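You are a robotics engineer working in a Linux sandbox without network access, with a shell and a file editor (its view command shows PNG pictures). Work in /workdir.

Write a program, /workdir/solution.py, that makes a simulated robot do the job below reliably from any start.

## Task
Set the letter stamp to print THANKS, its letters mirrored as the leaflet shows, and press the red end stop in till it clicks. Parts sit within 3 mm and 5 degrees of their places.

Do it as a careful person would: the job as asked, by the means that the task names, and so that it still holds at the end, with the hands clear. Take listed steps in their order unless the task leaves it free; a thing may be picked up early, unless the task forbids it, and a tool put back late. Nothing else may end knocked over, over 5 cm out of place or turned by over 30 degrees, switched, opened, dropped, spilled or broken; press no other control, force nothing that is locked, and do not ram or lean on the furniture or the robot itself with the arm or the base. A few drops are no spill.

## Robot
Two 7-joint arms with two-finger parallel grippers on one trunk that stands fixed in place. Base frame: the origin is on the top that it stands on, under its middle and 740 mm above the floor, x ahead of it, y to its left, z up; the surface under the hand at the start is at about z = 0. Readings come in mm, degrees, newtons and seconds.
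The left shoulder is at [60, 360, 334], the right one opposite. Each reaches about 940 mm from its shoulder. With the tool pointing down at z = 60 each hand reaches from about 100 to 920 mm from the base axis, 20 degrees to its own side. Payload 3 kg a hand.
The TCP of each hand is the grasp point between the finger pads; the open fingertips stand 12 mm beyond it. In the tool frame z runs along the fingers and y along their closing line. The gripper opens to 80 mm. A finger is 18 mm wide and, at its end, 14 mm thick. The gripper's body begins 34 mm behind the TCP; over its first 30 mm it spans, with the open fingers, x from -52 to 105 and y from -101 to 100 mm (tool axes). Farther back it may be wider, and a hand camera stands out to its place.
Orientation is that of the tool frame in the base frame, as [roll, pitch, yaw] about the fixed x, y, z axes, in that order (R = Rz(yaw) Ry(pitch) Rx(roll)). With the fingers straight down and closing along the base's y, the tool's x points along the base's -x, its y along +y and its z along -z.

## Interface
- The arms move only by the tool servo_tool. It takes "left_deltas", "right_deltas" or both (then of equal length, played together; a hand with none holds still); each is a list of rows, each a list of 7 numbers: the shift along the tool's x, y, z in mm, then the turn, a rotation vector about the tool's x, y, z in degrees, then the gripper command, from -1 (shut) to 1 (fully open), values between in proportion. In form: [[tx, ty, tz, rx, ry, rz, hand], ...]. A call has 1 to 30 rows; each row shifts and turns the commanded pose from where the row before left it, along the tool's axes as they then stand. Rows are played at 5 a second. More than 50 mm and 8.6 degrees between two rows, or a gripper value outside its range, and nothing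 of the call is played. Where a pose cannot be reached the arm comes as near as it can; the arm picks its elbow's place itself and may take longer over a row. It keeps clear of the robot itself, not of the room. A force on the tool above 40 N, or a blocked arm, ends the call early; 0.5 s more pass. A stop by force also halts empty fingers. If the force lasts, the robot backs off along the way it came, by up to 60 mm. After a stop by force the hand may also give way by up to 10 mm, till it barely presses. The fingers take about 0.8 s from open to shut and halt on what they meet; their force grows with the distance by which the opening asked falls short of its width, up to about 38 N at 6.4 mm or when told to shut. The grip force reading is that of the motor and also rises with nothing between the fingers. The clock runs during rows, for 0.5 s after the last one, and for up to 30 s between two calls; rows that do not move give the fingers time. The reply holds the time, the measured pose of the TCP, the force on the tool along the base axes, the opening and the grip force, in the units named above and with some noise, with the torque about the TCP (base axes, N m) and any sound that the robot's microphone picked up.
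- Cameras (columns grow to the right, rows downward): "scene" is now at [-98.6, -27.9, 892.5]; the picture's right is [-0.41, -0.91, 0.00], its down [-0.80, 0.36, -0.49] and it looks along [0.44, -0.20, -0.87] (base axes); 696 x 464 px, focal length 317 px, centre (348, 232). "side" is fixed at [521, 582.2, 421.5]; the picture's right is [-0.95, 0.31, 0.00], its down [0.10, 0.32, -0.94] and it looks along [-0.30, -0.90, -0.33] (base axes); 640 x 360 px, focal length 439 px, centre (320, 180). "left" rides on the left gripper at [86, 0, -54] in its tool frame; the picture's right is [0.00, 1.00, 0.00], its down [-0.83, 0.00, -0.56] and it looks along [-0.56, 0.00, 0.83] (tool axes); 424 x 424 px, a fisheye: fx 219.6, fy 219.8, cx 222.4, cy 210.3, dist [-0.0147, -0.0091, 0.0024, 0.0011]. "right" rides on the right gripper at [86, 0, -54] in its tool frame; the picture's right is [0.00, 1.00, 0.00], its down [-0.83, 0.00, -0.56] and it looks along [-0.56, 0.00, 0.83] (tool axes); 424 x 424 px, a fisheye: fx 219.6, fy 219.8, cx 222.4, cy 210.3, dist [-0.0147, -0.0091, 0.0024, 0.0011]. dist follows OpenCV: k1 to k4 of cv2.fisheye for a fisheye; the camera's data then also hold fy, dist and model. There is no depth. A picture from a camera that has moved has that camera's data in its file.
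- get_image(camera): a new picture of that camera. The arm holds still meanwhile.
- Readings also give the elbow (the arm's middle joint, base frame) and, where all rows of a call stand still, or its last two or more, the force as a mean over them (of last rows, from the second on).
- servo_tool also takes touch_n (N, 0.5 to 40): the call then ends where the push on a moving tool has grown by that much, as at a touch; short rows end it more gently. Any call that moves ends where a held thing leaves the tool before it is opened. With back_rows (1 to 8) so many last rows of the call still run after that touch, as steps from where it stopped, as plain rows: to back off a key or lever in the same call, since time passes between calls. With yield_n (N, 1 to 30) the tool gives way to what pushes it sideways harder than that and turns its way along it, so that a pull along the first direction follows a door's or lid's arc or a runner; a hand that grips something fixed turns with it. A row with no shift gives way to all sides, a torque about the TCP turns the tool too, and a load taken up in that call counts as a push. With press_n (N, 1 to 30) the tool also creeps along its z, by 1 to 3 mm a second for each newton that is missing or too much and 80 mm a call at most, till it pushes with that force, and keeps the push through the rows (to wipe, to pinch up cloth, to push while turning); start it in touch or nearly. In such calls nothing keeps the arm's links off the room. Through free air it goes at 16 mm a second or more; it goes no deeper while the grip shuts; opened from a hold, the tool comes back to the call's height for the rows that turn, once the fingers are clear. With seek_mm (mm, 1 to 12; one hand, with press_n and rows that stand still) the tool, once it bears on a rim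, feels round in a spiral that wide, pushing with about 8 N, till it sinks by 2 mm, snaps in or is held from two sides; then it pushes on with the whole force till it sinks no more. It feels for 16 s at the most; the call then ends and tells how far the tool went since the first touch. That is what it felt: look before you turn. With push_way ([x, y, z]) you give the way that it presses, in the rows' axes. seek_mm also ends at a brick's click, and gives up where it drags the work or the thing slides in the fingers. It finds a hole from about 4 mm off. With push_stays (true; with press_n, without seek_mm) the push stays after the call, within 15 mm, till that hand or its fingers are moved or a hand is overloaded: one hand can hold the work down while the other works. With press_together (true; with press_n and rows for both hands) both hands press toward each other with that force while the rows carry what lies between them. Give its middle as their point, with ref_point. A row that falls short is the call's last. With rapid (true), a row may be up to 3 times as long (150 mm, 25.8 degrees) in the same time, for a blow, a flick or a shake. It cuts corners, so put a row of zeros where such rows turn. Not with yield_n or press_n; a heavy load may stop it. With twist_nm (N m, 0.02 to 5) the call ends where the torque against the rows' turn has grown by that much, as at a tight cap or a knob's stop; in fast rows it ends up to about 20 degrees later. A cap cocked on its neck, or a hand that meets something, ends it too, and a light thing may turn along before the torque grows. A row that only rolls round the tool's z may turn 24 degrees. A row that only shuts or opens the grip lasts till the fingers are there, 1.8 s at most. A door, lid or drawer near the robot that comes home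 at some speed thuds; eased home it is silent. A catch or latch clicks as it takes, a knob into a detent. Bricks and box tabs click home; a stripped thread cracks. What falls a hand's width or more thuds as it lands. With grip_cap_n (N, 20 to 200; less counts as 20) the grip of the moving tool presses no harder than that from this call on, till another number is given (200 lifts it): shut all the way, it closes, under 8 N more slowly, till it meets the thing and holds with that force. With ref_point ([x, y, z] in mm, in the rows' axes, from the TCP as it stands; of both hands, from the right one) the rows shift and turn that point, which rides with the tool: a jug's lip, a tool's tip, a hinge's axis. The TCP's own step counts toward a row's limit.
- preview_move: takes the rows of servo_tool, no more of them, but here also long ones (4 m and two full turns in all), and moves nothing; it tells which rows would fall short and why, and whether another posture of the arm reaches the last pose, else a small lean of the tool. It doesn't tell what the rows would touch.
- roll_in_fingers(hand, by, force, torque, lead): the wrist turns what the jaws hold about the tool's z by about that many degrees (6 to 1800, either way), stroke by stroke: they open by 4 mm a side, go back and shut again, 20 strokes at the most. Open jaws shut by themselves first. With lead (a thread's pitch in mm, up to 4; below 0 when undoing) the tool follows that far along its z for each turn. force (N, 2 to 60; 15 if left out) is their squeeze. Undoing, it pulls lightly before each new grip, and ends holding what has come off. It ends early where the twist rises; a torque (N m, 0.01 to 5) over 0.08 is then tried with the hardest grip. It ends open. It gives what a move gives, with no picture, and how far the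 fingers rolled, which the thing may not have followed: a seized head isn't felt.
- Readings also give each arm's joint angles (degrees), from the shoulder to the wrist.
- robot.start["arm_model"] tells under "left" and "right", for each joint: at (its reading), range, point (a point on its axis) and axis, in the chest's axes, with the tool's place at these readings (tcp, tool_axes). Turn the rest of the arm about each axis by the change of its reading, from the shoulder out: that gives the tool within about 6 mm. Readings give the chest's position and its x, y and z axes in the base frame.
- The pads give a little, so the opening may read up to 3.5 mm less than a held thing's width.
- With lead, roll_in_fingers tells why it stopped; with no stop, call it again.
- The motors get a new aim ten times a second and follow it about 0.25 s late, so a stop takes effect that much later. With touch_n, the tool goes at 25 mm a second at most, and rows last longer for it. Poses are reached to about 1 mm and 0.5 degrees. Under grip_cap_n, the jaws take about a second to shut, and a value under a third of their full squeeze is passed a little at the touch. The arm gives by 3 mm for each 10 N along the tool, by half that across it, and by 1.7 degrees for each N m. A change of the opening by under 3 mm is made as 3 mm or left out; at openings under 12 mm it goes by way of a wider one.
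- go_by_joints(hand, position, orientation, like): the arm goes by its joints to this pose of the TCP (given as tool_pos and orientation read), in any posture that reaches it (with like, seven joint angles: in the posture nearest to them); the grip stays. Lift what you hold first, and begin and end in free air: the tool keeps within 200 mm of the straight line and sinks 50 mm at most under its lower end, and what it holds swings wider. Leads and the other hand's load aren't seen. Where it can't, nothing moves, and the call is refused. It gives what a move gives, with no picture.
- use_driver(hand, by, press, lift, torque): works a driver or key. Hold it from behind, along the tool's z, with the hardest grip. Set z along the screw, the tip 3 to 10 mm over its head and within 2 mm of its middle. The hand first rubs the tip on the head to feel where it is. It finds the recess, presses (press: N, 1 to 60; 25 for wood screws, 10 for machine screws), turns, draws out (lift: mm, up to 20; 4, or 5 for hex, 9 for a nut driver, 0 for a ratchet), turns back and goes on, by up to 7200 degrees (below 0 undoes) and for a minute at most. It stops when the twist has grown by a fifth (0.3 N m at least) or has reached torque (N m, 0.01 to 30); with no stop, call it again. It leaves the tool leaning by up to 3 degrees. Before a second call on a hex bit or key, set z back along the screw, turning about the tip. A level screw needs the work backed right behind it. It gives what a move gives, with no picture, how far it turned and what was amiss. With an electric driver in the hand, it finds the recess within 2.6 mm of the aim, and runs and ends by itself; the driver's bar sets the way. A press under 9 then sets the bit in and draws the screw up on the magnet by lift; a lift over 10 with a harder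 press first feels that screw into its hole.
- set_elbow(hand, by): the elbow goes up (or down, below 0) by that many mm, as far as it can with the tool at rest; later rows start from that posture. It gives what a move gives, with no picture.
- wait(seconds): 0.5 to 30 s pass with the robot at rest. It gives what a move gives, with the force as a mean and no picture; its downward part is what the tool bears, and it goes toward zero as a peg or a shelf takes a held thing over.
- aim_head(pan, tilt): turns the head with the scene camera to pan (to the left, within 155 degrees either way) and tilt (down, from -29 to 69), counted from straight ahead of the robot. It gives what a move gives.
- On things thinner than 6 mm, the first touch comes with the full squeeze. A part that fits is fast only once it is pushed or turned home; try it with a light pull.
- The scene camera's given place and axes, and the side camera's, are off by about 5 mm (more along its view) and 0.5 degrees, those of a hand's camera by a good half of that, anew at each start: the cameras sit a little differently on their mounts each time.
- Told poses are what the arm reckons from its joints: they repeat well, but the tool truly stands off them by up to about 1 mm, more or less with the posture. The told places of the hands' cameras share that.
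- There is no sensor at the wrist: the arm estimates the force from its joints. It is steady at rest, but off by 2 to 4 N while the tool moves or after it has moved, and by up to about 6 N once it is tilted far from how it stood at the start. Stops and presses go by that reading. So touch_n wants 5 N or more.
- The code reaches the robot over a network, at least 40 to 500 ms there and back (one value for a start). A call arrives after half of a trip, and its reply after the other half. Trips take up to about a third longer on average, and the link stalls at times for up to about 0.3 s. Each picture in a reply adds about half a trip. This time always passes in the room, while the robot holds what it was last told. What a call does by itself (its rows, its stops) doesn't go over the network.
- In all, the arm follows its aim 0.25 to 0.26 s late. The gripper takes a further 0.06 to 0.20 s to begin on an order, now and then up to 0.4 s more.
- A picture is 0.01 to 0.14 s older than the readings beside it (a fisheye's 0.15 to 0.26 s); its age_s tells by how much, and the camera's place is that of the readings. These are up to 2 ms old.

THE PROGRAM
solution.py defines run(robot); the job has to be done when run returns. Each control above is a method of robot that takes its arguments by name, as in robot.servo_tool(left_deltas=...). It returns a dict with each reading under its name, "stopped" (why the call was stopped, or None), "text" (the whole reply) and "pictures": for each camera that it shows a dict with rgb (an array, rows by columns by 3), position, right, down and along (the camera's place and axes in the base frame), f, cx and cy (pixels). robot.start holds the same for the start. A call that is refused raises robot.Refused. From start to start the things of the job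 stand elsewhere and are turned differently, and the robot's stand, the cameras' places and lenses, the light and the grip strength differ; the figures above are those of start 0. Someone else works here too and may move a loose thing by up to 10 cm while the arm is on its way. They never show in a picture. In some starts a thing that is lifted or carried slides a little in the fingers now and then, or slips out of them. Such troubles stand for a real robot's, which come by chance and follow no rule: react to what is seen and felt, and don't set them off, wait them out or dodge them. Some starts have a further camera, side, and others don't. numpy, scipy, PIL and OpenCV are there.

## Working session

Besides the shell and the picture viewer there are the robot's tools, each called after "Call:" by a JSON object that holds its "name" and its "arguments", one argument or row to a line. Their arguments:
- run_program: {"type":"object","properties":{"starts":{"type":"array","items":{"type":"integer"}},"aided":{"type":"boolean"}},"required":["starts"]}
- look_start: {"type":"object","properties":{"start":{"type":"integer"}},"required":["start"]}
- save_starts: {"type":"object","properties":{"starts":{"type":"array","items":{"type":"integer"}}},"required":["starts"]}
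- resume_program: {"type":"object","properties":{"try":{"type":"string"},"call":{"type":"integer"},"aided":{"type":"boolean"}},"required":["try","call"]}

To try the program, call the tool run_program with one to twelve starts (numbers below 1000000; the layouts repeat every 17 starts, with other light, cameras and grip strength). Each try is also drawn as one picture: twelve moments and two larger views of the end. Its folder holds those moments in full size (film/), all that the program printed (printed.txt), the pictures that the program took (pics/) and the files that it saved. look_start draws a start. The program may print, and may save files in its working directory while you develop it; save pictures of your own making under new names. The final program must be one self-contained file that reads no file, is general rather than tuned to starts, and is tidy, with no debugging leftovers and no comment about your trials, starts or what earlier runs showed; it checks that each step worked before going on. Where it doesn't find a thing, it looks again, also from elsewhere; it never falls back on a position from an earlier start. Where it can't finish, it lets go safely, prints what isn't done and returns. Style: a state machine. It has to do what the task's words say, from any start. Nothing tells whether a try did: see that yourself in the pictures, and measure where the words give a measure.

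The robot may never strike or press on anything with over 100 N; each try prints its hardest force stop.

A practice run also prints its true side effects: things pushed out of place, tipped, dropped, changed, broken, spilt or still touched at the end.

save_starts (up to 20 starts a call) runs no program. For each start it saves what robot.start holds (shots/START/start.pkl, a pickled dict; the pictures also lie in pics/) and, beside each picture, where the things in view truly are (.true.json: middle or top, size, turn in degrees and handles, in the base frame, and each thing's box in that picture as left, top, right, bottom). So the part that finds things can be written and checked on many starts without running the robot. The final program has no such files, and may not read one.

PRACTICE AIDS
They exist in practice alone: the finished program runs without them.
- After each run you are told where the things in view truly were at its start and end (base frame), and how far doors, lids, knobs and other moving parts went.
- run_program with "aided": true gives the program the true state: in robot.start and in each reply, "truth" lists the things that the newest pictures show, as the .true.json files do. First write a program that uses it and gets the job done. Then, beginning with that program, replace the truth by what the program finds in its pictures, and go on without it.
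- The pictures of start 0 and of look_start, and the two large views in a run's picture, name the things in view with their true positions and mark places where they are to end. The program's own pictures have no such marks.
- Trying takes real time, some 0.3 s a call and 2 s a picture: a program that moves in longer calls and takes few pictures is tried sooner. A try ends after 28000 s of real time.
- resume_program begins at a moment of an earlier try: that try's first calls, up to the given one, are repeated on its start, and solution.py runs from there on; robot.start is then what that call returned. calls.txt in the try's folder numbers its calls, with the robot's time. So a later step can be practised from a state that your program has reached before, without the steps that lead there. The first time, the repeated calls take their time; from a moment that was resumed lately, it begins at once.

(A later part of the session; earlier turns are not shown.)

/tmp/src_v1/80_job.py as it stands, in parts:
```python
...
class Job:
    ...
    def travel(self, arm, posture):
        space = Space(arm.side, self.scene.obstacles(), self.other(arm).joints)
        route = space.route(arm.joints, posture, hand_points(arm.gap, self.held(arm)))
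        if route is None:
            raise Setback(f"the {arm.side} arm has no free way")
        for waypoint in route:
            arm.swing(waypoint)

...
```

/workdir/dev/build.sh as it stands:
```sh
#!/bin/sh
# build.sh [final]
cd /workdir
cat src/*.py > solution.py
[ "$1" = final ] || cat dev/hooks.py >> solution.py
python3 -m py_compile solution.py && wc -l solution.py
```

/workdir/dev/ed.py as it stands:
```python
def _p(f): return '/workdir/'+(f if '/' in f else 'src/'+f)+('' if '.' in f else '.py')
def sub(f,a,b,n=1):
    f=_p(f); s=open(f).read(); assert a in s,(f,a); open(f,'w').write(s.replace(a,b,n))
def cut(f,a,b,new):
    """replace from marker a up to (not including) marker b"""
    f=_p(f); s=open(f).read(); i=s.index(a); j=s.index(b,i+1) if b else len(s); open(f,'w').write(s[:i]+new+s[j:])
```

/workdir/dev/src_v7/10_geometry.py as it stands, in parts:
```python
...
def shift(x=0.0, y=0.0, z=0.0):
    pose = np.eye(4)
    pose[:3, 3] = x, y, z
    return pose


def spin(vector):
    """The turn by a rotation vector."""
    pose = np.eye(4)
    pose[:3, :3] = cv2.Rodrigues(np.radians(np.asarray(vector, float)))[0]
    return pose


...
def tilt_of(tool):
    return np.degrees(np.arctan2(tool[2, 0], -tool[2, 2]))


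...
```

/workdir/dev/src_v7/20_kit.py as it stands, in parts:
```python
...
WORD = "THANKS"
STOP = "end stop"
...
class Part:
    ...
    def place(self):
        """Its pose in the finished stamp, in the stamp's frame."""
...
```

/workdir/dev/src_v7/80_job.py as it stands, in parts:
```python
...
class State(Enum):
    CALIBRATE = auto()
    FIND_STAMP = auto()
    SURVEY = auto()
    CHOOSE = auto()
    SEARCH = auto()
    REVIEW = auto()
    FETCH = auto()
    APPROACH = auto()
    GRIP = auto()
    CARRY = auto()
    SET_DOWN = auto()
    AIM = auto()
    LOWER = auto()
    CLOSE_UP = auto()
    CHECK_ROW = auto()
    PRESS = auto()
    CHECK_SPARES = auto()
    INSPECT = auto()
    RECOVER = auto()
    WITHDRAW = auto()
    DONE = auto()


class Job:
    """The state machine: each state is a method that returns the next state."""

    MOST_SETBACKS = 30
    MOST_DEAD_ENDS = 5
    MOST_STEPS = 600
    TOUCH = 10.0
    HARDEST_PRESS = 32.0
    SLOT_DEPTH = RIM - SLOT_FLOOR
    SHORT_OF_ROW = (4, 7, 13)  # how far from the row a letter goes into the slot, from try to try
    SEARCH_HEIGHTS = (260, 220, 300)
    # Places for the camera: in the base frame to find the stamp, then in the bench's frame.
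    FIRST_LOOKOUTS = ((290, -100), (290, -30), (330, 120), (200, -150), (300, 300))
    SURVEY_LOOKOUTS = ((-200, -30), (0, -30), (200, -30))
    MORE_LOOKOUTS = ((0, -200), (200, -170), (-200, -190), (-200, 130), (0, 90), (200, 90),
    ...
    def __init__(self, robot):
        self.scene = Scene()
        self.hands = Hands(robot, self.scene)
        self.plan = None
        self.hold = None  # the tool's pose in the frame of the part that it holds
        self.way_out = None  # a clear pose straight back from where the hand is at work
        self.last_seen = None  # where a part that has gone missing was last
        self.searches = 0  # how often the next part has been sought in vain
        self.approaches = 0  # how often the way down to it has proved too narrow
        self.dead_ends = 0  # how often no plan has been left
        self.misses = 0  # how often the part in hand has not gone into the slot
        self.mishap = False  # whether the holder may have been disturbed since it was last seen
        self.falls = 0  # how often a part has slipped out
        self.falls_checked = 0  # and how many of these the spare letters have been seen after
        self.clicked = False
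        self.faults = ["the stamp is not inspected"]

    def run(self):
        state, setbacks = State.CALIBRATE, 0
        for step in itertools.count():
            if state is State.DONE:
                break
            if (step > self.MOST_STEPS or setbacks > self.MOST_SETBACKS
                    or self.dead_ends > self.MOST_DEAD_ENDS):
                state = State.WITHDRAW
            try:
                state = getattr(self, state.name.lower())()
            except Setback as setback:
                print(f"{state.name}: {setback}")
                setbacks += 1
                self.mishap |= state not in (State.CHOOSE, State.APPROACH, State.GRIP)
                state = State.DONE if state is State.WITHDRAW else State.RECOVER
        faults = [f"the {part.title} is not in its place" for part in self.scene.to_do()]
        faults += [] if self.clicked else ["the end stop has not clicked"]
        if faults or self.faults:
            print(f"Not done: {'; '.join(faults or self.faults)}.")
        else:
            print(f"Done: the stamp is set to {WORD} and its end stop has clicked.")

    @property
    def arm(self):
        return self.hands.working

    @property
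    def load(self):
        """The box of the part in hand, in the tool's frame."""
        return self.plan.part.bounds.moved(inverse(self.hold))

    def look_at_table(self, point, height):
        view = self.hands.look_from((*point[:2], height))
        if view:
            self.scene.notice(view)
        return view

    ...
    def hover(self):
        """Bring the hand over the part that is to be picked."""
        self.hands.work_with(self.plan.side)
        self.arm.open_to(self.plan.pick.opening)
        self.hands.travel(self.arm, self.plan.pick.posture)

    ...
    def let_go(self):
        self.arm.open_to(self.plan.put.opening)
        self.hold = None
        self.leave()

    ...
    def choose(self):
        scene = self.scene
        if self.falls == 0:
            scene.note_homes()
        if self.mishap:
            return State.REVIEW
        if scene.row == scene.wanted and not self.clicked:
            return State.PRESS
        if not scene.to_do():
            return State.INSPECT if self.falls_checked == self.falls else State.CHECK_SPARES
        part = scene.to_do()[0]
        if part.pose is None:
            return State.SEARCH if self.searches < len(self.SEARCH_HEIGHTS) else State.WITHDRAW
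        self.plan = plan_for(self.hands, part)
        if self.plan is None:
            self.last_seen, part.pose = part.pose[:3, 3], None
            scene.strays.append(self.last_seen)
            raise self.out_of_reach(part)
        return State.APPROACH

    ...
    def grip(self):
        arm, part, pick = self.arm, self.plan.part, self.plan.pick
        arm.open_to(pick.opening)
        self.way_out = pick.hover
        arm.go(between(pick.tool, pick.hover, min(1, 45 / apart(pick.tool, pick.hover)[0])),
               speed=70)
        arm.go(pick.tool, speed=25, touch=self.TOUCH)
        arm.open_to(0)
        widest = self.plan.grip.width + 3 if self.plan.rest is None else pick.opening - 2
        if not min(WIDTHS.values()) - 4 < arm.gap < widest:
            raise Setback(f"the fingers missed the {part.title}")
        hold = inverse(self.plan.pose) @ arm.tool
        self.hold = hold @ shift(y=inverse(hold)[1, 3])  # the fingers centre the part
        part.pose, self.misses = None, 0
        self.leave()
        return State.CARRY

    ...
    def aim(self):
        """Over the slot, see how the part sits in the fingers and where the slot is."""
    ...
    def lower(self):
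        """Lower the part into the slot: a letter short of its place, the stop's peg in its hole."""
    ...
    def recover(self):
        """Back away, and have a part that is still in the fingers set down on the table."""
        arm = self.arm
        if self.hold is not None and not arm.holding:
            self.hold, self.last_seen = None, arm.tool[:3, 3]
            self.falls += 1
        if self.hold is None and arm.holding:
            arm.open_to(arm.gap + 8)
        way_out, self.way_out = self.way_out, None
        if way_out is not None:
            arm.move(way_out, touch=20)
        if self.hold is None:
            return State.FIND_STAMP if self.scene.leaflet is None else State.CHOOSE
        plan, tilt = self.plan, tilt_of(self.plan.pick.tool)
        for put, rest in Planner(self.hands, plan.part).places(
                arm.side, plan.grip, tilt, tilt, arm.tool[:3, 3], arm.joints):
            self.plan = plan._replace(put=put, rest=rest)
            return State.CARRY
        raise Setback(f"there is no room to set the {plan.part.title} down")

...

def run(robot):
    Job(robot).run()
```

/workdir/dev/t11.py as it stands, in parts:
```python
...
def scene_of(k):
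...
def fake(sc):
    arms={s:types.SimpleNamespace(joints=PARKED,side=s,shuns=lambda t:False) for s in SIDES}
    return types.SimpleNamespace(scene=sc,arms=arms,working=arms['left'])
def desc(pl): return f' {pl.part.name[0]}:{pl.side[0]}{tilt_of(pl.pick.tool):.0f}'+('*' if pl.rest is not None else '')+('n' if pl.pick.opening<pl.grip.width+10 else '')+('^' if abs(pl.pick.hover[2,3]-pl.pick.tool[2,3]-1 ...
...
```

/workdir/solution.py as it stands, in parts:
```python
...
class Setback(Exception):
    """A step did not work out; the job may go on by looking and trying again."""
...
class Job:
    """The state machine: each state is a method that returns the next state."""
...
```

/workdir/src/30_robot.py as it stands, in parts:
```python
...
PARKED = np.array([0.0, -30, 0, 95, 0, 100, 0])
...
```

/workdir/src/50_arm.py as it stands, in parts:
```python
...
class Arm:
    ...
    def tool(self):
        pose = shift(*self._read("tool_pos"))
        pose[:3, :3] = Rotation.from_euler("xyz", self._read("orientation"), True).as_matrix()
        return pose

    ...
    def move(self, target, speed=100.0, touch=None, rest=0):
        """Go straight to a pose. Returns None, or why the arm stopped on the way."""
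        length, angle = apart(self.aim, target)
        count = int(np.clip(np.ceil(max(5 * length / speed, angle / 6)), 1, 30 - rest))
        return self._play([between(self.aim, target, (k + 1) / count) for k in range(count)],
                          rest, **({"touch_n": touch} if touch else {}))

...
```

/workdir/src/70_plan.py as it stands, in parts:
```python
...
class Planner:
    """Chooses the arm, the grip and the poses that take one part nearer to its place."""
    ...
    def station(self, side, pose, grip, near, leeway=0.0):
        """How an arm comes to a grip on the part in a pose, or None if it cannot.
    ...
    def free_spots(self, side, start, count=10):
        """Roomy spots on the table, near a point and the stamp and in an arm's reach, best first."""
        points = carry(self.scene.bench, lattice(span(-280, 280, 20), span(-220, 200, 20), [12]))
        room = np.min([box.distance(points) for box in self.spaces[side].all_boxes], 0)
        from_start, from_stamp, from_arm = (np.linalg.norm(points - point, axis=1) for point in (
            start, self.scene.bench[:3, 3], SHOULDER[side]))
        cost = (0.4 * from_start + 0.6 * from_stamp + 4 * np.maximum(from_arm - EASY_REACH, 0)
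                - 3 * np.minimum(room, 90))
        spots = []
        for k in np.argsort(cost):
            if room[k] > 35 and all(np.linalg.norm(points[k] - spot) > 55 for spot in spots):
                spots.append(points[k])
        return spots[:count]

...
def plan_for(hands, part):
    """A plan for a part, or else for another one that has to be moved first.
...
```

```bash
cd /workdir; cat > /tmp/e2.py <<'E'
exec(open('/workdir/dev/ed.py').read())
sub('80_job','''    RECOVER = auto()
''','''    RECOVER = auto()
    LAY_DOWN = auto()
''')
sub('80_job','''    MOST_STEPS = 600
''','''    MOST_ROUNDS = 150
    MOST_STEPS = 2000
''')
sub('80_job','''        self.searches = 0  # how often the next''','''        self.rounds = 0  # how often the next step has been chosen
        self.setbacks = 0
        self.searches = 0  # how often the next''')
sub('80_job','''        self.misses = 0  # how often the part in hand has not gone into the slot
''','''        self.misses = 0  # how often the part in hand has not gone into the slot
        self.retreats = 0  # how often the hand has set out to put it back on the table
''')
cut('80_job','        state, setbacks = State.CALIBRATE, 0','        faults = [f"the {part.title} is not in its place"','''        state = State.CALIBRATE
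        for _ in range(self.MOST_STEPS):
            try:
                state = getattr(self, state.name.lower())()
            except Setback as setback:
                print(f"{state.name}: {setback}")
                self.setbacks += 1
                self.mishap |= state not in (State.CHOOSE, State.APPROACH, State.GRIP)
                state = State.DONE if state is State.WITHDRAW else State.RECOVER
            if state in (State.FIND_STAMP, State.CHOOSE) and self.hopeless:
                state = State.WITHDRAW
            if state is State.DONE:
                break
''')
sub('80_job','''    @property
    def arm(self):''','''    @property
    def hopeless(self):
        return (self.rounds > self.MOST_ROUNDS or self.setbacks > self.MOST_SETBACKS
                or self.dead_ends > self.MOST_DEAD_ENDS)

    @property
    def arm(self):''')
sub('80_job','''        scene = self.scene
        if self.falls == 0:''','''        scene = self.scene
        self.rounds += 1
        if self.falls == 0:''')
sub('80_job','part.pose, self.misses = None, 0','part.pose, self.misses, self.retreats = None, 0, 0')
cut('80_job','        plan, tilt = self.plan, tilt_of(self.plan.pick.tool)\n','def run(robot)','''        self.retreats += 1
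        plan, tilt = self.plan, tilt_of(self.plan.pick.tool)
        places = Planner(self.hands, plan.part).places(
            arm.side, plan.grip, tilt, tilt, arm.tool[:3, 3], arm.joints)
        for put, rest in places if self.retreats <= self.MOST_RETREATS else ():
            self.plan = plan._replace(put=put, rest=rest)
            return State.CARRY
        return State.LAY_DOWN

    def lay_down(self):
        """With no way to a free place, lower the part gently onto whatever is under it."""
        arm = self.arm
        self.way_out = arm.aim
        while arm.tool[2, 3] > 0 and not arm.move(shift(z=-60) @ arm.aim, speed=25,
                                                  touch=self.TOUCH):
            pass
        self.last_seen, self.mishap = arm.tool[:3, 3], True
        self.let_go()
        return State.CHOOSE

    def withdraw(self):
        """Take the hand clear of the table's things."""
        if self.scene.bench is not None:
            self.hands.travel(self.arm, PARKED)
        return State.DONE


''')
sub('80_job','''    MOST_DEAD_ENDS = 5
''','''    MOST_DEAD_ENDS = 5
    MOST_RETREATS = 4
''')
E
python3 /tmp/e2.py; sed -n '/def lay_down/,/def withdraw/p' src/80_job.py
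```

```text
    def lay_down(self):
        """With no way to a free place, lower the part gently onto whatever is under it."""
        arm = self.arm
        self.way_out = arm.aim
        while arm.tool[2, 3] > 0 and not arm.move(shift(z=-60) @ arm.aim, speed=25,
                                                  touch=self.TOUCH):
            pass
        self.last_seen, self.mishap = arm.tool[:3, 3], True
        self.let_go()
        return State.CHOOSE

    def withdraw(self):
```

```bash
cd /workdir; cat > /tmp/e3.py <<'E'
exec(open('/workdir/dev/ed.py').read())
sub('80_job','''        while arm.tool[2, 3] > 0 and not arm.move(shift(z=-60) @ arm.aim, speed=25,
                                                  touch=self.TOUCH):
            pass
''','''        arm.move(shift(z=-arm.aim[2, 3]) @ arm.aim, speed=25, touch=self.TOUCH)
''')
E
python3 /tmp/e3.py; awk 'length>100{print FILENAME": "FNR}' src/*.py; grep -n "postures(" dev/*.py | cut -c1-60 | head; (python3 dev/t11.py 0 1 2 3 4 5 6 7 8 > /tmp/a.txt 2>&1 &  python3 dev/t11.py 10 13 9 11 12 14 15 16 > /tmp/b.txt 2>&1; wait); cat /tmp/a.txt /tmp/b.txt
```

```text
src/70_plan.py: 159
dev/t1.py:19:T=S.link_frames('left',[24.2, 33.3, 37.4, 111.8
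dev/t29.py:12:        J=postures(side,tool); ar=sp.arm_room(
dev/t33.py:7:    J=postures(side,tool); ar=sp.arm_room(J).ma
dev/t37.py:11:        J=postures(side,tool); ar=sp.arm_room(
dev/t39.py:18:            J=postures(s,tool)
dev/t44.py:11:            q=postures('left',t,spare)
0: T:l-18* T:l-0 H:l-12 A:l10* A:l12 N:l20* N:l12^ K:l0 S:l12 e:r-18 P e:l0^h180 18s
1: T:l0 H:l10* H:l-12 A:l0 N:l30* N:l-0 K:l10* K:l0 S:l36^ e:l-10 P e:l0^h180 18s
2: T:l12 H:l0 A:r24 N:l0 K:r53*^ K:l-24 S:l-12 e:l-28 P e:l0^h180 17s
3: T:l0 H:l30*^ H:l-0 A:l0 N:l0 K:l0* K:l12 S:l-32* S:l0 e:l-0* e:l-18 P e:l0^h180 20s
4: T:l10* T:l0 H:l0*n H:l0 A:l0* A:l-0 N:l0 K:l-12 S:l24 e:r-10 P e:l0^h180 12s
5: T:l10* T:l12 H:l-18* H:l-0 A:l12 N:l0 K:l-24 S:l0 e:l0* e:l-18^ P e:l0^h180 16s
6: T:l0 H:l0 A:l24^ N:l10* N:l12 K:r24 S:r10* S:l0 e:l-28 P e:l0^h180 15s
7: T:l0 H:l-24 A:l12 N:l0 K:l12 S:l24 e:l0* e:l-28 P e:l0^h180 14s
8: T:l20* T:l12 H:l0* H:l0 A:l-32* A:l0 N:l0 K:l36 S:l12 e:r-10 P e:l0^h180 18s
10: T:r36 H:r12 A:r0 N:l36 K:l-18* K:r36 S:r10*^ S:r24^ e:l-18* e:l-10 P e:l55^h0 18s
13: N:l10*^ T:l36 H:r53* H:r36 A:r36 N:l0 K:l-18* K:l12 S:l0 e:l-18* e:l-10 P e:l0^h180 18s
9: T:l0 H:l0 A:l0 N:l24 K:l12 S:l-12 e:r-18 P e:l0^h180 9s
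11: T:l-18* T:l24 H:l0* H:l12 A:r-18* A:l24^ N:l0 K:l0 S:l0 e:l-10 P e:l0^h180 19s
12: T:l0* T:l-0 H:l12 A:r24 N:l0 K:l0 S:l30* S:l-0 e:l-18 P e:l0^h180 14s
14: T:l0 H:l0 A:l0 N:l0 K:l10* K:l12 S:l0 e:l-18* e:l-10 P e:l0^h180 13s
15: T:l0 H:l-32* H:l36 A:l24 N:l0 K:l0 S:l-12 e:l20* e:l-10 P e:l0^h180 15s
16: T:l36 K:l20* H:l10* H:l12 A:l0* A:l12 N:r36^ K:l-0 S:l-12 e:r-18 P e:l0^h180 24s
```

```bash
cd /workdir; python3 - <<'E'
exec(open('/workdir/dev/ed.py').read())
sub('70_plan','''        """Roomy spots on the table, near a point and the stamp and in an arm's reach, best first."""''','''        """Roomy spots on the table, near a point, the stamp and an arm, best first."""''')
E
cat > dev/t45.py <<'E'
__name__='x'; exec(open('dev/t11.py').read())
rng=np.random.default_rng(1)
for k in map(int,sys.argv[1:]):
    sc=scene_of(k); H=fake(sc); arms=H.arms; active='left'; line=f'{k}:'
    for n in [*WORD,STOP]:
        p=sc.parts[n]
        for step in range(5):
            pl=plan_for(H,p)
            if pl is None: line+=f' {n[0]}:NONE'; break
            arms[active].joints=PARKED; active=pl.side; arms[active].joints=pl.put.posture; H.working=arms[active]
            old=pl.part.pose; pl.part.pose=None
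            P=Planner(H,pl.part); t=tilt_of(pl.pick.tool); note=''
            if next(P.places(pl.side,pl.grip,t,t,pl.put.hover[:3,3],pl.put.posture),None) is None: note+=' NOPLACE'
            if pl.rest is None:
                bad=0
                for i in range(12):
                    hold=shift(*rng.uniform(-1.5,1.5,3)*(1,.2,1))@spin(rng.uniform(-1.5,1.5,3)*(.3,1,.3))@pl.grip.hold
                    bad+=P.station(pl.side,sc.stamp@p.place(),pl.grip._replace(hold=hold),pl.put.posture,leeway=1.0) is None
                if bad: note+=f' aim{bad}'
            if note: line+=desc(pl)+note
            if pl.rest is None: break
            pl.part.pose=pl.rest
        p.pose=sc.stamp@p.place(); sc.row.append(p)
    print(line,flush=True)
E
(python3 dev/t45.py 0 1 2 3 4 5 6 7 8 > /tmp/a.txt 2>&1 &  python3 dev/t45.py 10 13 9 11 12 14 15 16 > /tmp/b.txt 2>&1; wait); cat /tmp/a.txt /tmp/b.txt
```

```text
0:
1: S:l36^ aim1
2:
3:
4:
5:
6:
7:
8:
10: K:r36 aim1
13:
9:
11:
12:
14:
15:
16:
```

```bash
cd /workdir; dev/build.sh; awk 'length>100{print FILENAME": "FNR}' src/*.py; rm -rf dev/src_v8; cp -r src dev/src_v8
```

```text
2155 solution.py
```

Call:
{"name": "run_program", "arguments": {
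  "starts": [333,588,605,608,613,622]
}}

```text
start 333: the program ran to its end; ended at 467 s after 268 calls; force stops 0; side effects: none; picture: runs/024_start333/film.png
truly, at the start (base frame, mm): letter t block middle [161.0, -576.0, 15.0], turned -126.0 degrees; letter h block middle [444.0, -475.0, 15.0], turned -37.0 degrees; letter a block middle [418.0, -612.0, 15.0], turned 117.0 degrees; letter n block middle [355.0, -218.0, 15.0], turned -58.0 degrees; letter k block middle [439.0, -364.0, 15.0], turned 73.0 degrees; letter s block middle [219.0, -476.0, 15.0], turned 47.0 degrees; end stop middle [217.0, -340.0, 8.0], turned 40.0 degrees; gold diamond middle [410.0, -87.0, 13.0], turned -96.0 degrees; gold diamond middle [410.0, -2.0, 13.0], turned -111.0 degrees; sample mosaic middle [567.0, 148.0, 68.0], turned -90.0 degrees; gold diamond middle [335.0, -2.0, 13.0], turned -101.0 degrees; beige diamond middle [335.0, -87.0, 8.0], turned -83.0 degrees; black diamond middle [260.0, -87.0, 17.0], turned -88.0 degrees; letter r block middle [265.0, -677.0, 15.0], turned -86.0 degrees; black diamond middle [260.0, -2.0, 17.0], turned -97.0 degrees; letter e block middle [335.0, -262.0, 15.0], turned -96.0 degrees
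truly, at the end (base frame, mm): letter t block middle [326.0, -540.0, 79.0], turned -90.0 degrees; letter h block middle [326.0, -518.0, 79.0], turned -90.0 degrees; letter a block middle [326.0, -493.0, 79.0], turned -90.0 degrees; letter n block middle [326.0, -467.0, 79.0], turned -90.0 degrees; letter k block middle [325.0, -443.0, 79.0], turned -90.0 degrees; letter s block middle [325.0, -423.0, 79.0], turned -90.0 degrees; end stop middle [326.0, -403.0, 71.0], turned 90.0 degrees
The letter T is in the slot.
The letter H is in the slot.
The letter A is in the slot.
The letter N is in the slot.
The letter K is in the slot.
The letter S is in the slot.
The end stop is in the slot.
Done: the stamp is set to THANKS and its end stop has clicked.

start 588: the program ran to its end; ended at 537 s after 322 calls; force stops 0; side effects: none; picture: runs/024_start588/film.png
truly, at the start (base frame, mm): letter t block middle [161.0, -576.0, 15.0], turned -126.0 degrees; letter h block middle [444.0, -475.0, 15.0], turned -37.0 degrees; letter a block middle [418.0, -612.0, 15.0], turned 117.0 degrees; letter n block middle [355.0, -218.0, 15.0], turned -58.0 degrees; letter k block middle [439.0, -364.0, 15.0], turned 73.0 degrees; letter s block middle [219.0, -476.0, 15.0], turned 47.0 degrees; end stop middle [217.0, -340.0, 8.0], turned 40.0 degrees; gold diamond middle [410.0, -87.0, 13.0], turned -96.0 degrees; gold diamond middle [410.0, -2.0, 13.0], turned -111.0 degrees; sample mosaic middle [567.0, 148.0, 68.0], turned -90.0 degrees; letter r block middle [265.0, -677.0, 15.0], turned -86.0 degrees; beige diamond middle [335.0, -87.0, 8.0], turned -83.0 degrees; gold diamond middle [335.0, -2.0, 13.0], turned -101.0 degrees; letter e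 block middle [335.0, -262.0, 15.0], turned -96.0 degrees; black diamond middle [260.0, -87.0, 17.0], turned -88.0 degrees; stamp leaflet middle [607.0, -441.0, 133.0], turned -93.0 degrees
truly, at the end (base frame, mm): letter t block middle [325.0, -539.0, 79.0], turned -90.0 degrees; letter h block middle [325.0, -517.0, 79.0], turned -90.0 degrees; letter a block middle [325.0, -492.0, 79.0], turned -90.0 degrees; letter n block middle [325.0, -466.0, 79.0], turned -90.0 degrees; letter k block middle [325.0, -442.0, 79.0], turned -90.0 degrees; letter s block middle [325.0, -422.0, 79.0], turned -90.0 degrees; end stop middle [326.0, -402.0, 71.0], turned 89.0 degrees
The letter T is in the slot.
The letter H is in the slot.
The letter A is in the slot.
The letter N is in the slot.
The letter K is in the slot.
CARRY: the right arm was stopped: stopped (right hand): the held thing left the tool; the commanded pose is now the measured one
GRIP: the fingers missed the letter S
The letter S is in the slot.
The end stop is in the slot.
Done: the stamp is set to THANKS and its end stop has clicked.

start 605: the program ran to its end; ended at 476 s after 289 calls; force stops 0; side effects: none; picture: runs/024_start605/film.png
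truly, at the start (base frame, mm): letter t block middle [161.0, -576.0, 15.0], turned -126.0 degrees; letter h block middle [444.0, -475.0, 15.0], turned -37.0 degrees; letter a block middle [418.0, -612.0, 15.0], turned 117.0 degrees; letter n block middle [355.0, -218.0, 15.0], turned -58.0 degrees; letter k block middle [439.0, -364.0, 15.0], turned 73.0 degrees; letter s block middle [219.0, -476.0, 15.0], turned 47.0 degrees; end stop middle [217.0, -340.0, 8.0], turned 40.0 degrees; gold diamond middle [410.0, -87.0, 13.0], turned -96.0 degrees; gold diamond middle [410.0, -2.0, 13.0], turned -111.0 degrees; sample mosaic middle [567.0, 148.0, 68.0], turned -90.0 degrees; letter r block middle [265.0, -677.0, 15.0], turned -86.0 degrees; beige diamond middle [335.0, -87.0, 8.0], turned -83.0 degrees; gold diamond middle [335.0, -2.0, 13.0], turned -101.0 degrees; letter e block middle [335.0, -262.0, 15.0], turned -96.0 degrees; black diamond middle [260.0, -87.0, 17.0], turned -88.0 degrees; black diamond middle [260.0, -2.0, 17.0], turned -97.0 degrees
truly, at the end (base frame, mm): letter t block middle [326.0, -539.0, 79.0], turned -90.0 degrees; letter h block middle [326.0, -517.0, 79.0], turned -90.0 degrees; letter a block middle [326.0, -492.0, 79.0], turned -90.0 degrees; letter n block middle [326.0, -466.0, 79.0], turned -90.0 degrees; letter k block middle [326.0, -443.0, 79.0], turned -90.0 degrees; letter s block middle [326.0, -422.0, 79.0], turned -90.0 degrees; end stop middle [326.0, -403.0, 71.0], turned 91.0 degrees
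The letter T is in the slot.
The letter H is in the slot.
The letter A is in the slot.
The letter N is in the slot.
GRIP: the fingers missed the letter K
The letter K is in the slot.
The letter S is in the slot.
The end stop is in the slot.
Done: the stamp is set to THANKS and its end stop has clicked.

start 608: the program ran to its end; ended at 436 s after 283 calls; force stops 0; side effects: none; picture: runs/024_start608/film.png
truly, at the start (base frame, mm): letter t block middle [440.0, -48.0, 15.0], turned 56.0 degrees; letter h block middle [184.0, -437.0, 15.0], turned 91.0 degrees; letter a block middle [351.0, -539.0, 15.0], turned -140.0 degrees; letter n block middle [246.0, -329.0, 15.0], turned -103.0 degrees; letter k block middle [160.0, -234.0, 15.0], turned -74.0 degrees; letter s block middle [222.0, -210.0, 15.0], turned -50.0 degrees; end stop middle [399.0, -217.0, 8.0], turned 2.0 degrees; stamp leaflet middle [596.0, -148.0, 133.0], turned -83.0 degrees; letter r block middle [265.0, -477.0, 15.0], turned -86.0 degrees; stamp holder middle [325.0, -272.0, 41.0], turned -90.0 degrees; letter e block middle [335.0, -62.0, 15.0], turned -96.0 degrees; gold diamond middle [410.0, 113.0, 13.0], turned -96.0 degrees; beige diamond middle [335.0, 113.0, 8.0], turned -83.0 degrees; gold diamond middle [410.0, 198.0, 13.0], turned -111.0 degrees
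truly, at the end (base frame, mm): letter t block middle [326.0, -339.0, 79.0], turned -90.0 degrees; letter h block middle [326.0, -317.0, 79.0], turned -90.0 degrees; letter a block middle [326.0, -292.0, 79.0], turned -90.0 degrees; letter n block middle [326.0, -267.0, 79.0], turned -90.0 degrees; letter k block middle [326.0, -243.0, 79.0], turned -90.0 degrees; letter s block middle [326.0, -222.0, 79.0], turned -90.0 degrees; end stop middle [326.0, -203.0, 71.0], turned 89.0 degrees
GRIP: the fingers missed the letter T
The letter T is in the slot.
The letter H is in the slot.
The letter A is in the slot.
The letter N is in the slot.
The letter K is in the slot.
The letter S is in the slot.
The end stop is in the slot.
Done: the stamp is set to THANKS and its end stop has clicked.

start 613: the program ran to its end; ended at 406 s after 240 calls; force stops 0; side effects: none; picture: runs/024_start613/film.png
truly, at the start (base frame, mm): letter t block middle [228.0, -47.0, 15.0], turned -57.0 degrees; letter h block middle [364.0, -178.0, 15.0], turned 53.0 degrees; letter a block middle [393.0, -290.0, 15.0], turned 151.0 degrees; letter n block middle [151.0, -219.0, 15.0], turned 151.0 degrees; letter k block middle [288.0, -384.0, 15.0], turned 23.0 degrees; letter s block middle [129.0, -26.0, 15.0], turned 39.0 degrees; end stop middle [128.0, -147.0, 8.0], turned -29.0 degrees; stamp leaflet middle [537.0, -108.0, 133.0], turned -91.0 degrees; letter r block middle [215.0, -427.0, 15.0], turned -86.0 degrees; stamp holder middle [275.0, -222.0, 41.0], turned -90.0 degrees; letter e block middle [285.0, -12.0, 15.0], turned -96.0 degrees; gold diamond middle [360.0, 163.0, 13.0], turned -96.0 degrees
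truly, at the end (base frame, mm): letter t block middle [275.0, -289.0, 79.0], turned -90.0 degrees; letter h block middle [275.0, -267.0, 79.0], turned 90.0 degrees; letter a block middle [275.0, -242.0, 79.0], turned -90.0 degrees; letter n block middle [275.0, -217.0, 79.0], turned 90.0 degrees; letter k block middle [275.0, -193.0, 79.0], turned -90.0 degrees; letter s block middle [275.0, -172.0, 79.0], turned -90.0 degrees; end stop middle [275.0, -153.0, 71.0], turned 91.0 degrees
The letter T is in the slot.
The letter H is in the slot.
The letter A is in the slot.
The letter N is in the slot.
The letter K is in the slot.
The letter S is in the slot.
The end stop is in the slot.
Done: the stamp is set to THANKS and its end stop has clicked.

start 622: the program ran to its end; ended at 423 s after 261 calls; force stops 0; side effects: none; picture: runs/024_start622/film.png
truly, at the start (base frame, mm): letter t block middle [161.0, -576.0, 15.0], turned -126.0 degrees; letter h block middle [444.0, -475.0, 15.0], turned -37.0 degrees; letter a block middle [418.0, -612.0, 15.0], turned 117.0 degrees; letter n block middle [355.0, -218.0, 15.0], turned -58.0 degrees; letter k block middle [439.0, -364.0, 15.0], turned 73.0 degrees; letter s block middle [219.0, -476.0, 15.0], turned 47.0 degrees; end stop middle [217.0, -340.0, 8.0], turned 40.0 degrees; sample mosaic middle [567.0, 148.0, 68.0], turned -90.0 degrees; gold diamond middle [410.0, -87.0, 13.0], turned -96.0 degrees; gold diamond middle [410.0, -2.0, 13.0], turned -111.0 degrees; gold diamond middle [335.0, -2.0, 13.0], turned -101.0 degrees; beige diamond middle [335.0, -87.0, 8.0], turned -83.0 degrees; letter r block middle [265.0, -677.0, 15.0], turned -86.0 degrees; black diamond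 middle [260.0, -87.0, 17.0], turned -88.0 degrees; black diamond middle [260.0, -2.0, 17.0], turned -97.0 degrees; hexagon frame middle [335.0, 148.0, 11.0], turned -90.0 degrees
truly, at the end (base frame, mm): letter t block middle [325.0, -539.0, 79.0], turned -90.0 degrees; letter h block middle [325.0, -517.0, 79.0], turned -90.0 degrees; letter a block middle [325.0, -492.0, 79.0], turned -90.0 degrees; letter n block middle [325.0, -466.0, 79.0], turned -90.0 degrees; letter k block middle [325.0, -442.0, 79.0], turned -90.0 degrees; letter s block middle [325.0, -421.0, 79.0], turned -90.0 degrees; end stop middle [325.0, -402.0, 71.0], turned 90.0 degrees
The letter T is in the slot.
The letter H is in the slot.
The letter A is in the slot.
The letter N is in the slot.
The letter K is in the slot.
The letter S is in the slot.
The end stop is in the slot.
Done: the stamp is set to THANKS and its end stop has clicked.
```

```bash
cd /workdir; ls runs | tail -7; diff -rq src dev/src_v8 && echo same; for r in runs/024_*; do echo == $r; grep -E "SETBACK|STRAYED" $r/trace.txt | cut -c1-120 | uniq -c | head; done
```

```text
023_start588
024_start333
024_start588
024_start605
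024_start608
024_start613
024_start622
same
== runs/024_start333
== runs/024_start588
      1   SETBACK the right arm was stopped: stopped (right hand): the held thing left the tool; the commanded pose is now the m
      1    STRAYED [-50.  -2.  26. 154.  74.  12. -91.]
      1   SETBACK the fingers missed the letter S
      1    STRAYED [ -2.  -1. -55. 161. -13.  34. -15.]
== runs/024_start605
      1   SETBACK the fingers missed the letter K
== runs/024_start608
      1   SETBACK the fingers missed the letter T
      1    STRAYED [ 45.   1. -63. 153. -37.  53. -29.]
== runs/024_start613
== runs/024_start622
```

View /workdir/runs/024_start588/film.png

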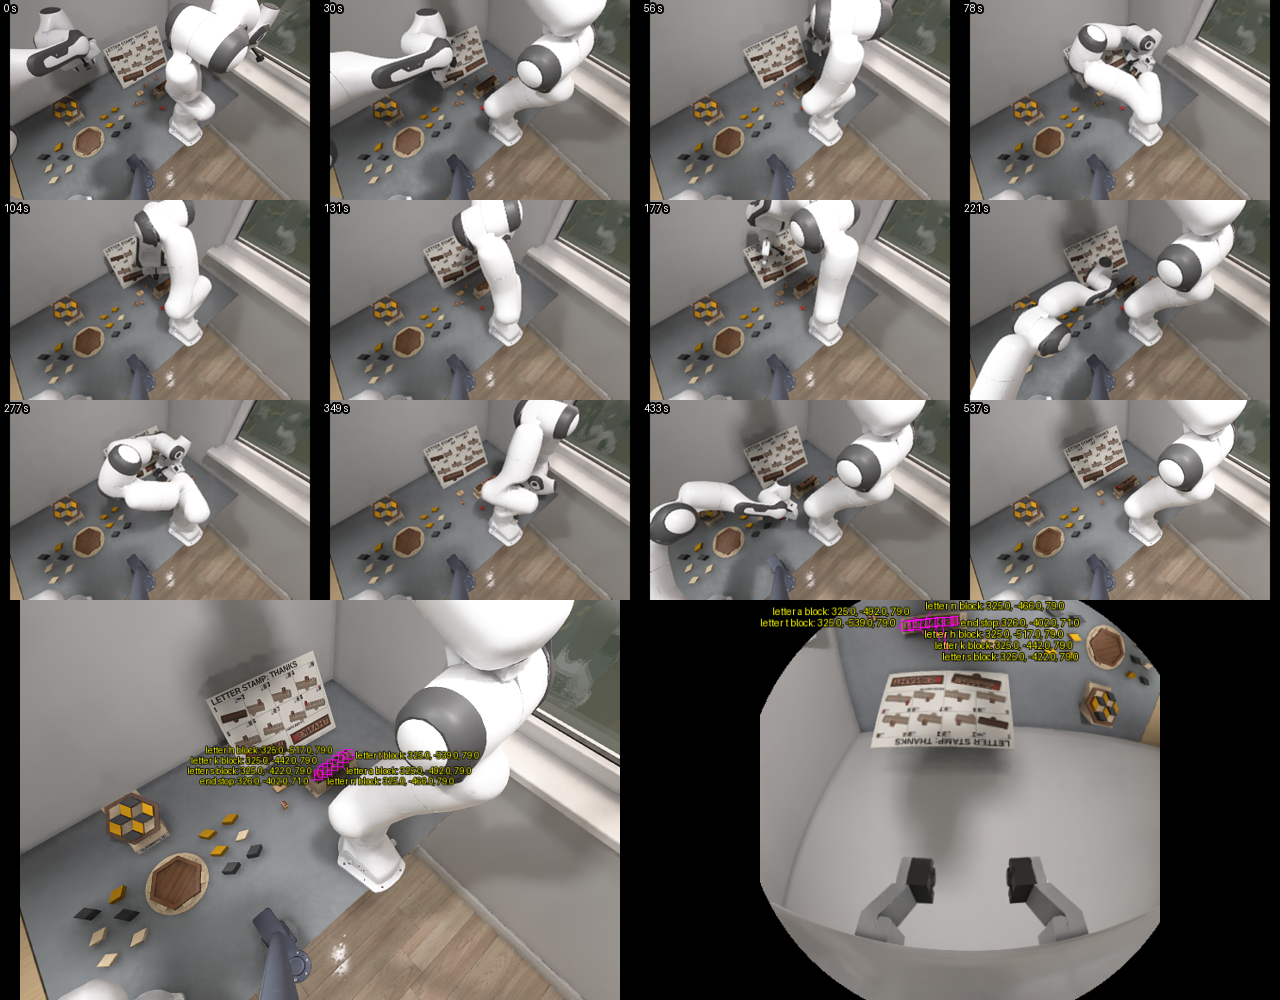

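```bash
cd /workdir; dev/build.sh; cat >> solution.py <<'E'

_FAULTED = set()
_aim0 = Job.aim
def _aim(self):
    name = self.plan.part.name
    if name in ('H', 'N', STOP) and name not in _FAULTED:
        _FAULTED.add(name)
        if name == 'H': self.retreats = 99
        raise Setback(f'injected fault with {name}')
    return _aim0(self)
Job.aim = _aim
E
python3 -m py_compile solution.py && echo ok
```

```text
2155 solution.py
ok
```

Call:
{"name": "run_program", "arguments": {
  "starts": [333,0]
}}

```text
start 333: the program ran to its end; ended at 628 s after 348 calls; force stops 0; side effects: none; picture: runs/025_start333/film.png
truly, at the start (base frame, mm): letter t block middle [161.0, -576.0, 15.0], turned -126.0 degrees; letter h block middle [444.0, -475.0, 15.0], turned -37.0 degrees; letter a block middle [418.0, -612.0, 15.0], turned 117.0 degrees; letter n block middle [355.0, -218.0, 15.0], turned -58.0 degrees; letter k block middle [439.0, -364.0, 15.0], turned 73.0 degrees; letter s block middle [219.0, -476.0, 15.0], turned 47.0 degrees; end stop middle [217.0, -340.0, 8.0], turned 40.0 degrees; gold diamond middle [410.0, -87.0, 13.0], turned -96.0 degrees; gold diamond middle [410.0, -2.0, 13.0], turned -111.0 degrees; sample mosaic middle [567.0, 148.0, 68.0], turned -90.0 degrees; gold diamond middle [335.0, -2.0, 13.0], turned -101.0 degrees; beige diamond middle [335.0, -87.0, 8.0], turned -83.0 degrees; black diamond middle [260.0, -87.0, 17.0], turned -88.0 degrees; letter r block middle [265.0, -677.0, 15.0], turned -86.0 degrees; black diamond middle [260.0, -2.0, 17.0], turned -97.0 degrees; letter e block middle [335.0, -262.0, 15.0], turned -96.0 degrees
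truly, at the end (base frame, mm): letter t block middle [326.0, -539.0, 79.0], turned -90.0 degrees; letter h block middle [326.0, -517.0, 79.0], turned -90.0 degrees; letter a block middle [326.0, -492.0, 79.0], turned -90.0 degrees; letter n block middle [326.0, -467.0, 79.0], turned -90.0 degrees; letter k block middle [326.0, -443.0, 79.0], turned -90.0 degrees; letter s block middle [326.0, -423.0, 79.0], turned -90.0 degrees; end stop middle [326.0, -403.0, 71.0], turned 90.0 degrees
The letter T is in the slot.
AIM: injected fault with H
The letter H is in the slot.
The letter A is in the slot.
AIM: injected fault with N
The letter N is in the slot.
The letter K is in the slot.
The letter S is in the slot.
AIM: injected fault with end stop
The end stop is in the slot.
Done: the stamp is set to THANKS and its end stop has clicked.

start 0: the program ran to its end; ended at 459 s after 316 calls; force stops 0; side effects: none; picture: runs/025_start0/film.png
truly, at the start (base frame, mm): letter t block middle [189.0, -255.0, 15.0], turned -29.0 degrees; letter h block middle [254.0, -324.0, 15.0], turned -157.0 degrees; letter a block middle [427.0, -137.0, 15.0], turned -96.0 degrees; letter n block middle [414.0, -225.0, 15.0], turned 54.0 degrees; letter k block middle [340.0, -370.0, 15.0], turned 7.0 degrees; letter s block middle [410.0, -317.0, 15.0], turned 27.0 degrees; end stop middle [393.0, 58.0, 8.0], turned 105.0 degrees; letter r block middle [265.0, -377.0, 15.0], turned -86.0 degrees; stamp leaflet middle [605.0, -103.0, 133.0], turned -90.0 degrees; stamp holder middle [325.0, -172.0, 41.0], turned -90.0 degrees; letter e block middle [335.0, 38.0, 15.0], turned -96.0 degrees
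truly, at the end (base frame, mm): letter t block middle [326.0, -239.0, 79.0], turned -90.0 degrees; letter h block middle [325.0, -217.0, 79.0], turned 90.0 degrees; letter a block middle [326.0, -192.0, 79.0], turned -90.0 degrees; letter n block middle [326.0, -167.0, 79.0], turned 90.0 degrees; letter k block middle [325.0, -143.0, 79.0], turned -90.0 degrees; letter s block middle [325.0, -123.0, 79.0], turned -90.0 degrees; end stop middle [325.0, -103.0, 71.0], turned 89.0 degrees
The letter T is in the slot.
AIM: injected fault with H
The letter H is in the slot.
The letter A is in the slot.
AIM: injected fault with N
The letter N is in the slot.
The letter K is in the slot.
The letter S is in the slot.
AIM: injected fault with end stop
The end stop is in the slot.
Done: the stamp is set to THANKS and its end stop has clicked.
```

```bash
cd /workdir; for r in runs/025_*; do echo == $r; grep -A9 "^LAY_DOWN" $r/trace.txt | cut -c1-190; grep -E "SETBACK|  plan " $r/trace.txt | cut -c1-130; done; dev/build.sh final
```

```text
== runs/025_start0
LAY_DOWN cpu10
   #66 t95 l [ 324.5 -218.4  116. ] rel[ 45.8   0.  116. ] h90 t24 gap25.3 F[-0.3 -0.6  3. ] q[65, 44, 4, 84, -12, 76, -16]  STOP stopped in row 7 (left hand): the force on the tool changed 
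   #67 t96 l [ 324.5 -218.3  115.8] rel[ 45.7   0.  115.8] h90 t24 gap37.1 F[ 0.3 -1.5  0.8] q[65, 44, 4, 84, -12, 76, -16]  
   #68 t97 l [ 324.7 -217.4  136.3] rel[ 44.8   0.2 136.3] h90 t24 gap37.1 F[-0.1 -2.   0.8] q[65, 42, 4, 84, -12, 78, -16]  
CHOOSE cpu10
REVIEW cpu10
   #69 t99 l [ 383.8 -206.6  165.2] rel[ 34.5  59.4 165.2] h150 t15 gap37.1 F[-0.5 -1.4  1.4] q[54, 36, 6, 89, 4, 68, 27]  
   #70 t100 l [ 383.8 -206.8  165.4] rel[ 34.7  59.4 165.4] h150 t15 gap37.1 F[-0.9 -1.7  1.4] q[54, 36, 6, 89, 4, 68, 27]  
   look 11 (call 71)
    refine E 0.89->0.94
  plan T left stage tilt -18 [ 186.7 -256.3   12. ] -29 up [0. 0. 1.] -> [ 203.1 -153.1   24.8] -18
  plan T left slot tilt 0 [ 203.3 -154.3   12. ] 31 up [0. 0. 1.] -> [ 324.4 -239.2   89. ] 0
  plan H left slot tilt 24 [ 254.6 -323.9   12. ] 25 up [0. 0. 1.] -> [ 324.5 -217.8   91.6] 24
  plan H left stage tilt 0 [ 324.6 -216.    87. ] -89 up [0. 0. 1.] -> [ 204.1 -194.1   14. ] 0
  plan H left slot tilt 0 [ 206.  -194.8   12. ] -30 up [0. 0. 1.] -> [ 324.6 -217.7   89. ] 0
  plan A left stage tilt 0 [ 426.1 -137.1   12. ] -95 up [0. 0. 1.] -> [ 203.9 -174.1   25. ] 0
  plan A left slot tilt 12 [ 203.8 -173.7   12. ] -120 up [0. 0. 1.] -> [ 324.8 -194.5   90.6] 12
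  plan N left stage tilt 20 [ 414.7 -226.8   12. ] 55 up [0. 0. 1.] -> [ 205.3 -194.8   24.8] 20
  plan N left slot tilt 12 [ 204.2 -194.3   12. ] -120 up [0. 0. 1.] -> [ 324.9 -168.4   90.6] 12
  plan N left slot tilt 0 [ 203.5 -174.4   12. ] -31 up [0. 0. 1.] -> [ 324.8 -168.2   89. ] 0
  plan K left slot tilt 12 [ 340.9 -370.5   12. ] 8 up [0. 0. 1.] -> [ 324.9 -142.4   90.6] 12
  plan S left slot tilt 24 [ 408.8 -318.    12. ] 28 up [0. 0. 1.] -> [ 325.2 -121.4   91.6] 24
  plan end stop right slot tilt -18 [392.1  53.4   8. ] -76 up [-1.  0.  0.] -> [325.  -96.1  84.2] 72
  plan end stop left slot tilt -10 [ 204.  -155.2    8. ] 150 up [-1.  0.  0.] -> [325.2 -96.7  83.7] 80
== runs/025_start333
LAY_DOWN cpu10
   #60 t99 r [ 324.7 -517.5  115.7] rel[ 45.2  -0.  115.7] h90 t12 gap25.4 F[ 1.1 -1.5  1.8] q[-25, -9, -8, 168, 18, 30, 41]  STOP stopped in row 6 (right hand): the force on the tool change
   #61 t100 r [ 324.8 -517.6  115.9] rel[ 45.3   0.1 115.9] h90 t12 gap37.2 F[ 1.  -1.4  1.8] q[-25, -9, -8, 168, 18, 30, 41]  
   #62 t101 r [ 324.4 -517.5  135.7] rel[ 45.2  -0.3 135.7] h90 t12 gap37.2 F[0.1 0.3 0.3] q[-26, -14, -8, 168, 14, 34, 44]  
CHOOSE cpu10
REVIEW cpu10
   DEVIATION 4 [ -7.  -9. -11. 154.  -8.  49. -11.]
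   #63 t104 r [ 393.8 -471.8  165.1] rel[ -0.6  69.1 165.1] h-180 t15 gap37.2 F[ 0.4 -1.1  0.3] q[-10, -9, -7, 154, -7, 49, -12]  
   #64 t104 r [ 393.7 -471.9  165.1] rel[ -0.5  69.  165.1] h-180 t15 gap37.2 F[ 0.2 -1.1  0.3] q[-10, -9, -7, 154, -7, 49, -11]  
   look 9 (call 65)
  plan T right slot tilt 36 [ 160.3 -576.2   12. ] -127 up [0. 0. 1.] -> [ 325.2 -537.1   92. ] 36
  plan H right slot tilt 12 [ 443.4 -476.5   12. ] -36 up [0. 0. 1.] -> [ 324.7 -517.7   90.6] 12
  plan H right stage tilt 0 [ 324.8 -510.4   87. ] -90 up [0. 0. 1.] -> [ 425.3 -491.8   14. ] 0
  plan H right slot tilt 24 [ 423.9 -508.1   12. ] -31 up [0. 0. 1.] -> [ 324.8 -517.5   91.6] 24
  plan A right slot tilt 0 [ 418.3 -612.2   12. ] 117 up [0. 0. 1.] -> [ 325.2 -492.2   89. ] 0
  plan N left slot tilt 36 [ 355.2 -218.9   12. ] -58 up [0. 0. 1.] -> [ 325.6 -463.5   92. ] 36
  plan N left slot tilt 36 [ 225.7 -231.7   12. ] -90 up [0. 0. 1.] -> [ 325.3 -463.1   92. ] 36
  plan K right stage tilt 10 [ 438.6 -364.1   12. ] 74 up [0. 0. 1.] -> [ 425.9 -412.1   24.9] 10
  plan K right slot tilt 12 [ 426.2 -411.9   12. ] 61 up [0. 0. 1.] -> [ 324.7 -442.9   90.6] 12
  plan S right stage tilt 0 [ 218.9 -476.9   12. ] 49 up [0. 0. 1.] -> [ 205.2 -551.6   25. ] 0
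  plan S right slot tilt 24 [ 205.  -551.6   12. ] 45 up [0. 0. 1.] -> [ 325.1 -420.8   91.6] 24
  plan end stop left stage tilt -18 [ 213.2 -344.4    8. ] -140 up [-1.  0.  0.] -> [ 266.2 -192.7   16.2] -18
  plan end stop left slot tilt -10 [ 265.6 -190.6    8. ] 149 up [-1.  0.  0.] -> [ 324.9 -396.3   83.7] 80
  plan end stop left slot tilt -18 [ 244.5 -312.9    8. ] 59 up [-1.  0.  0.] -> [ 325.  -395.1   84.2] 72
2071 solution.py
```

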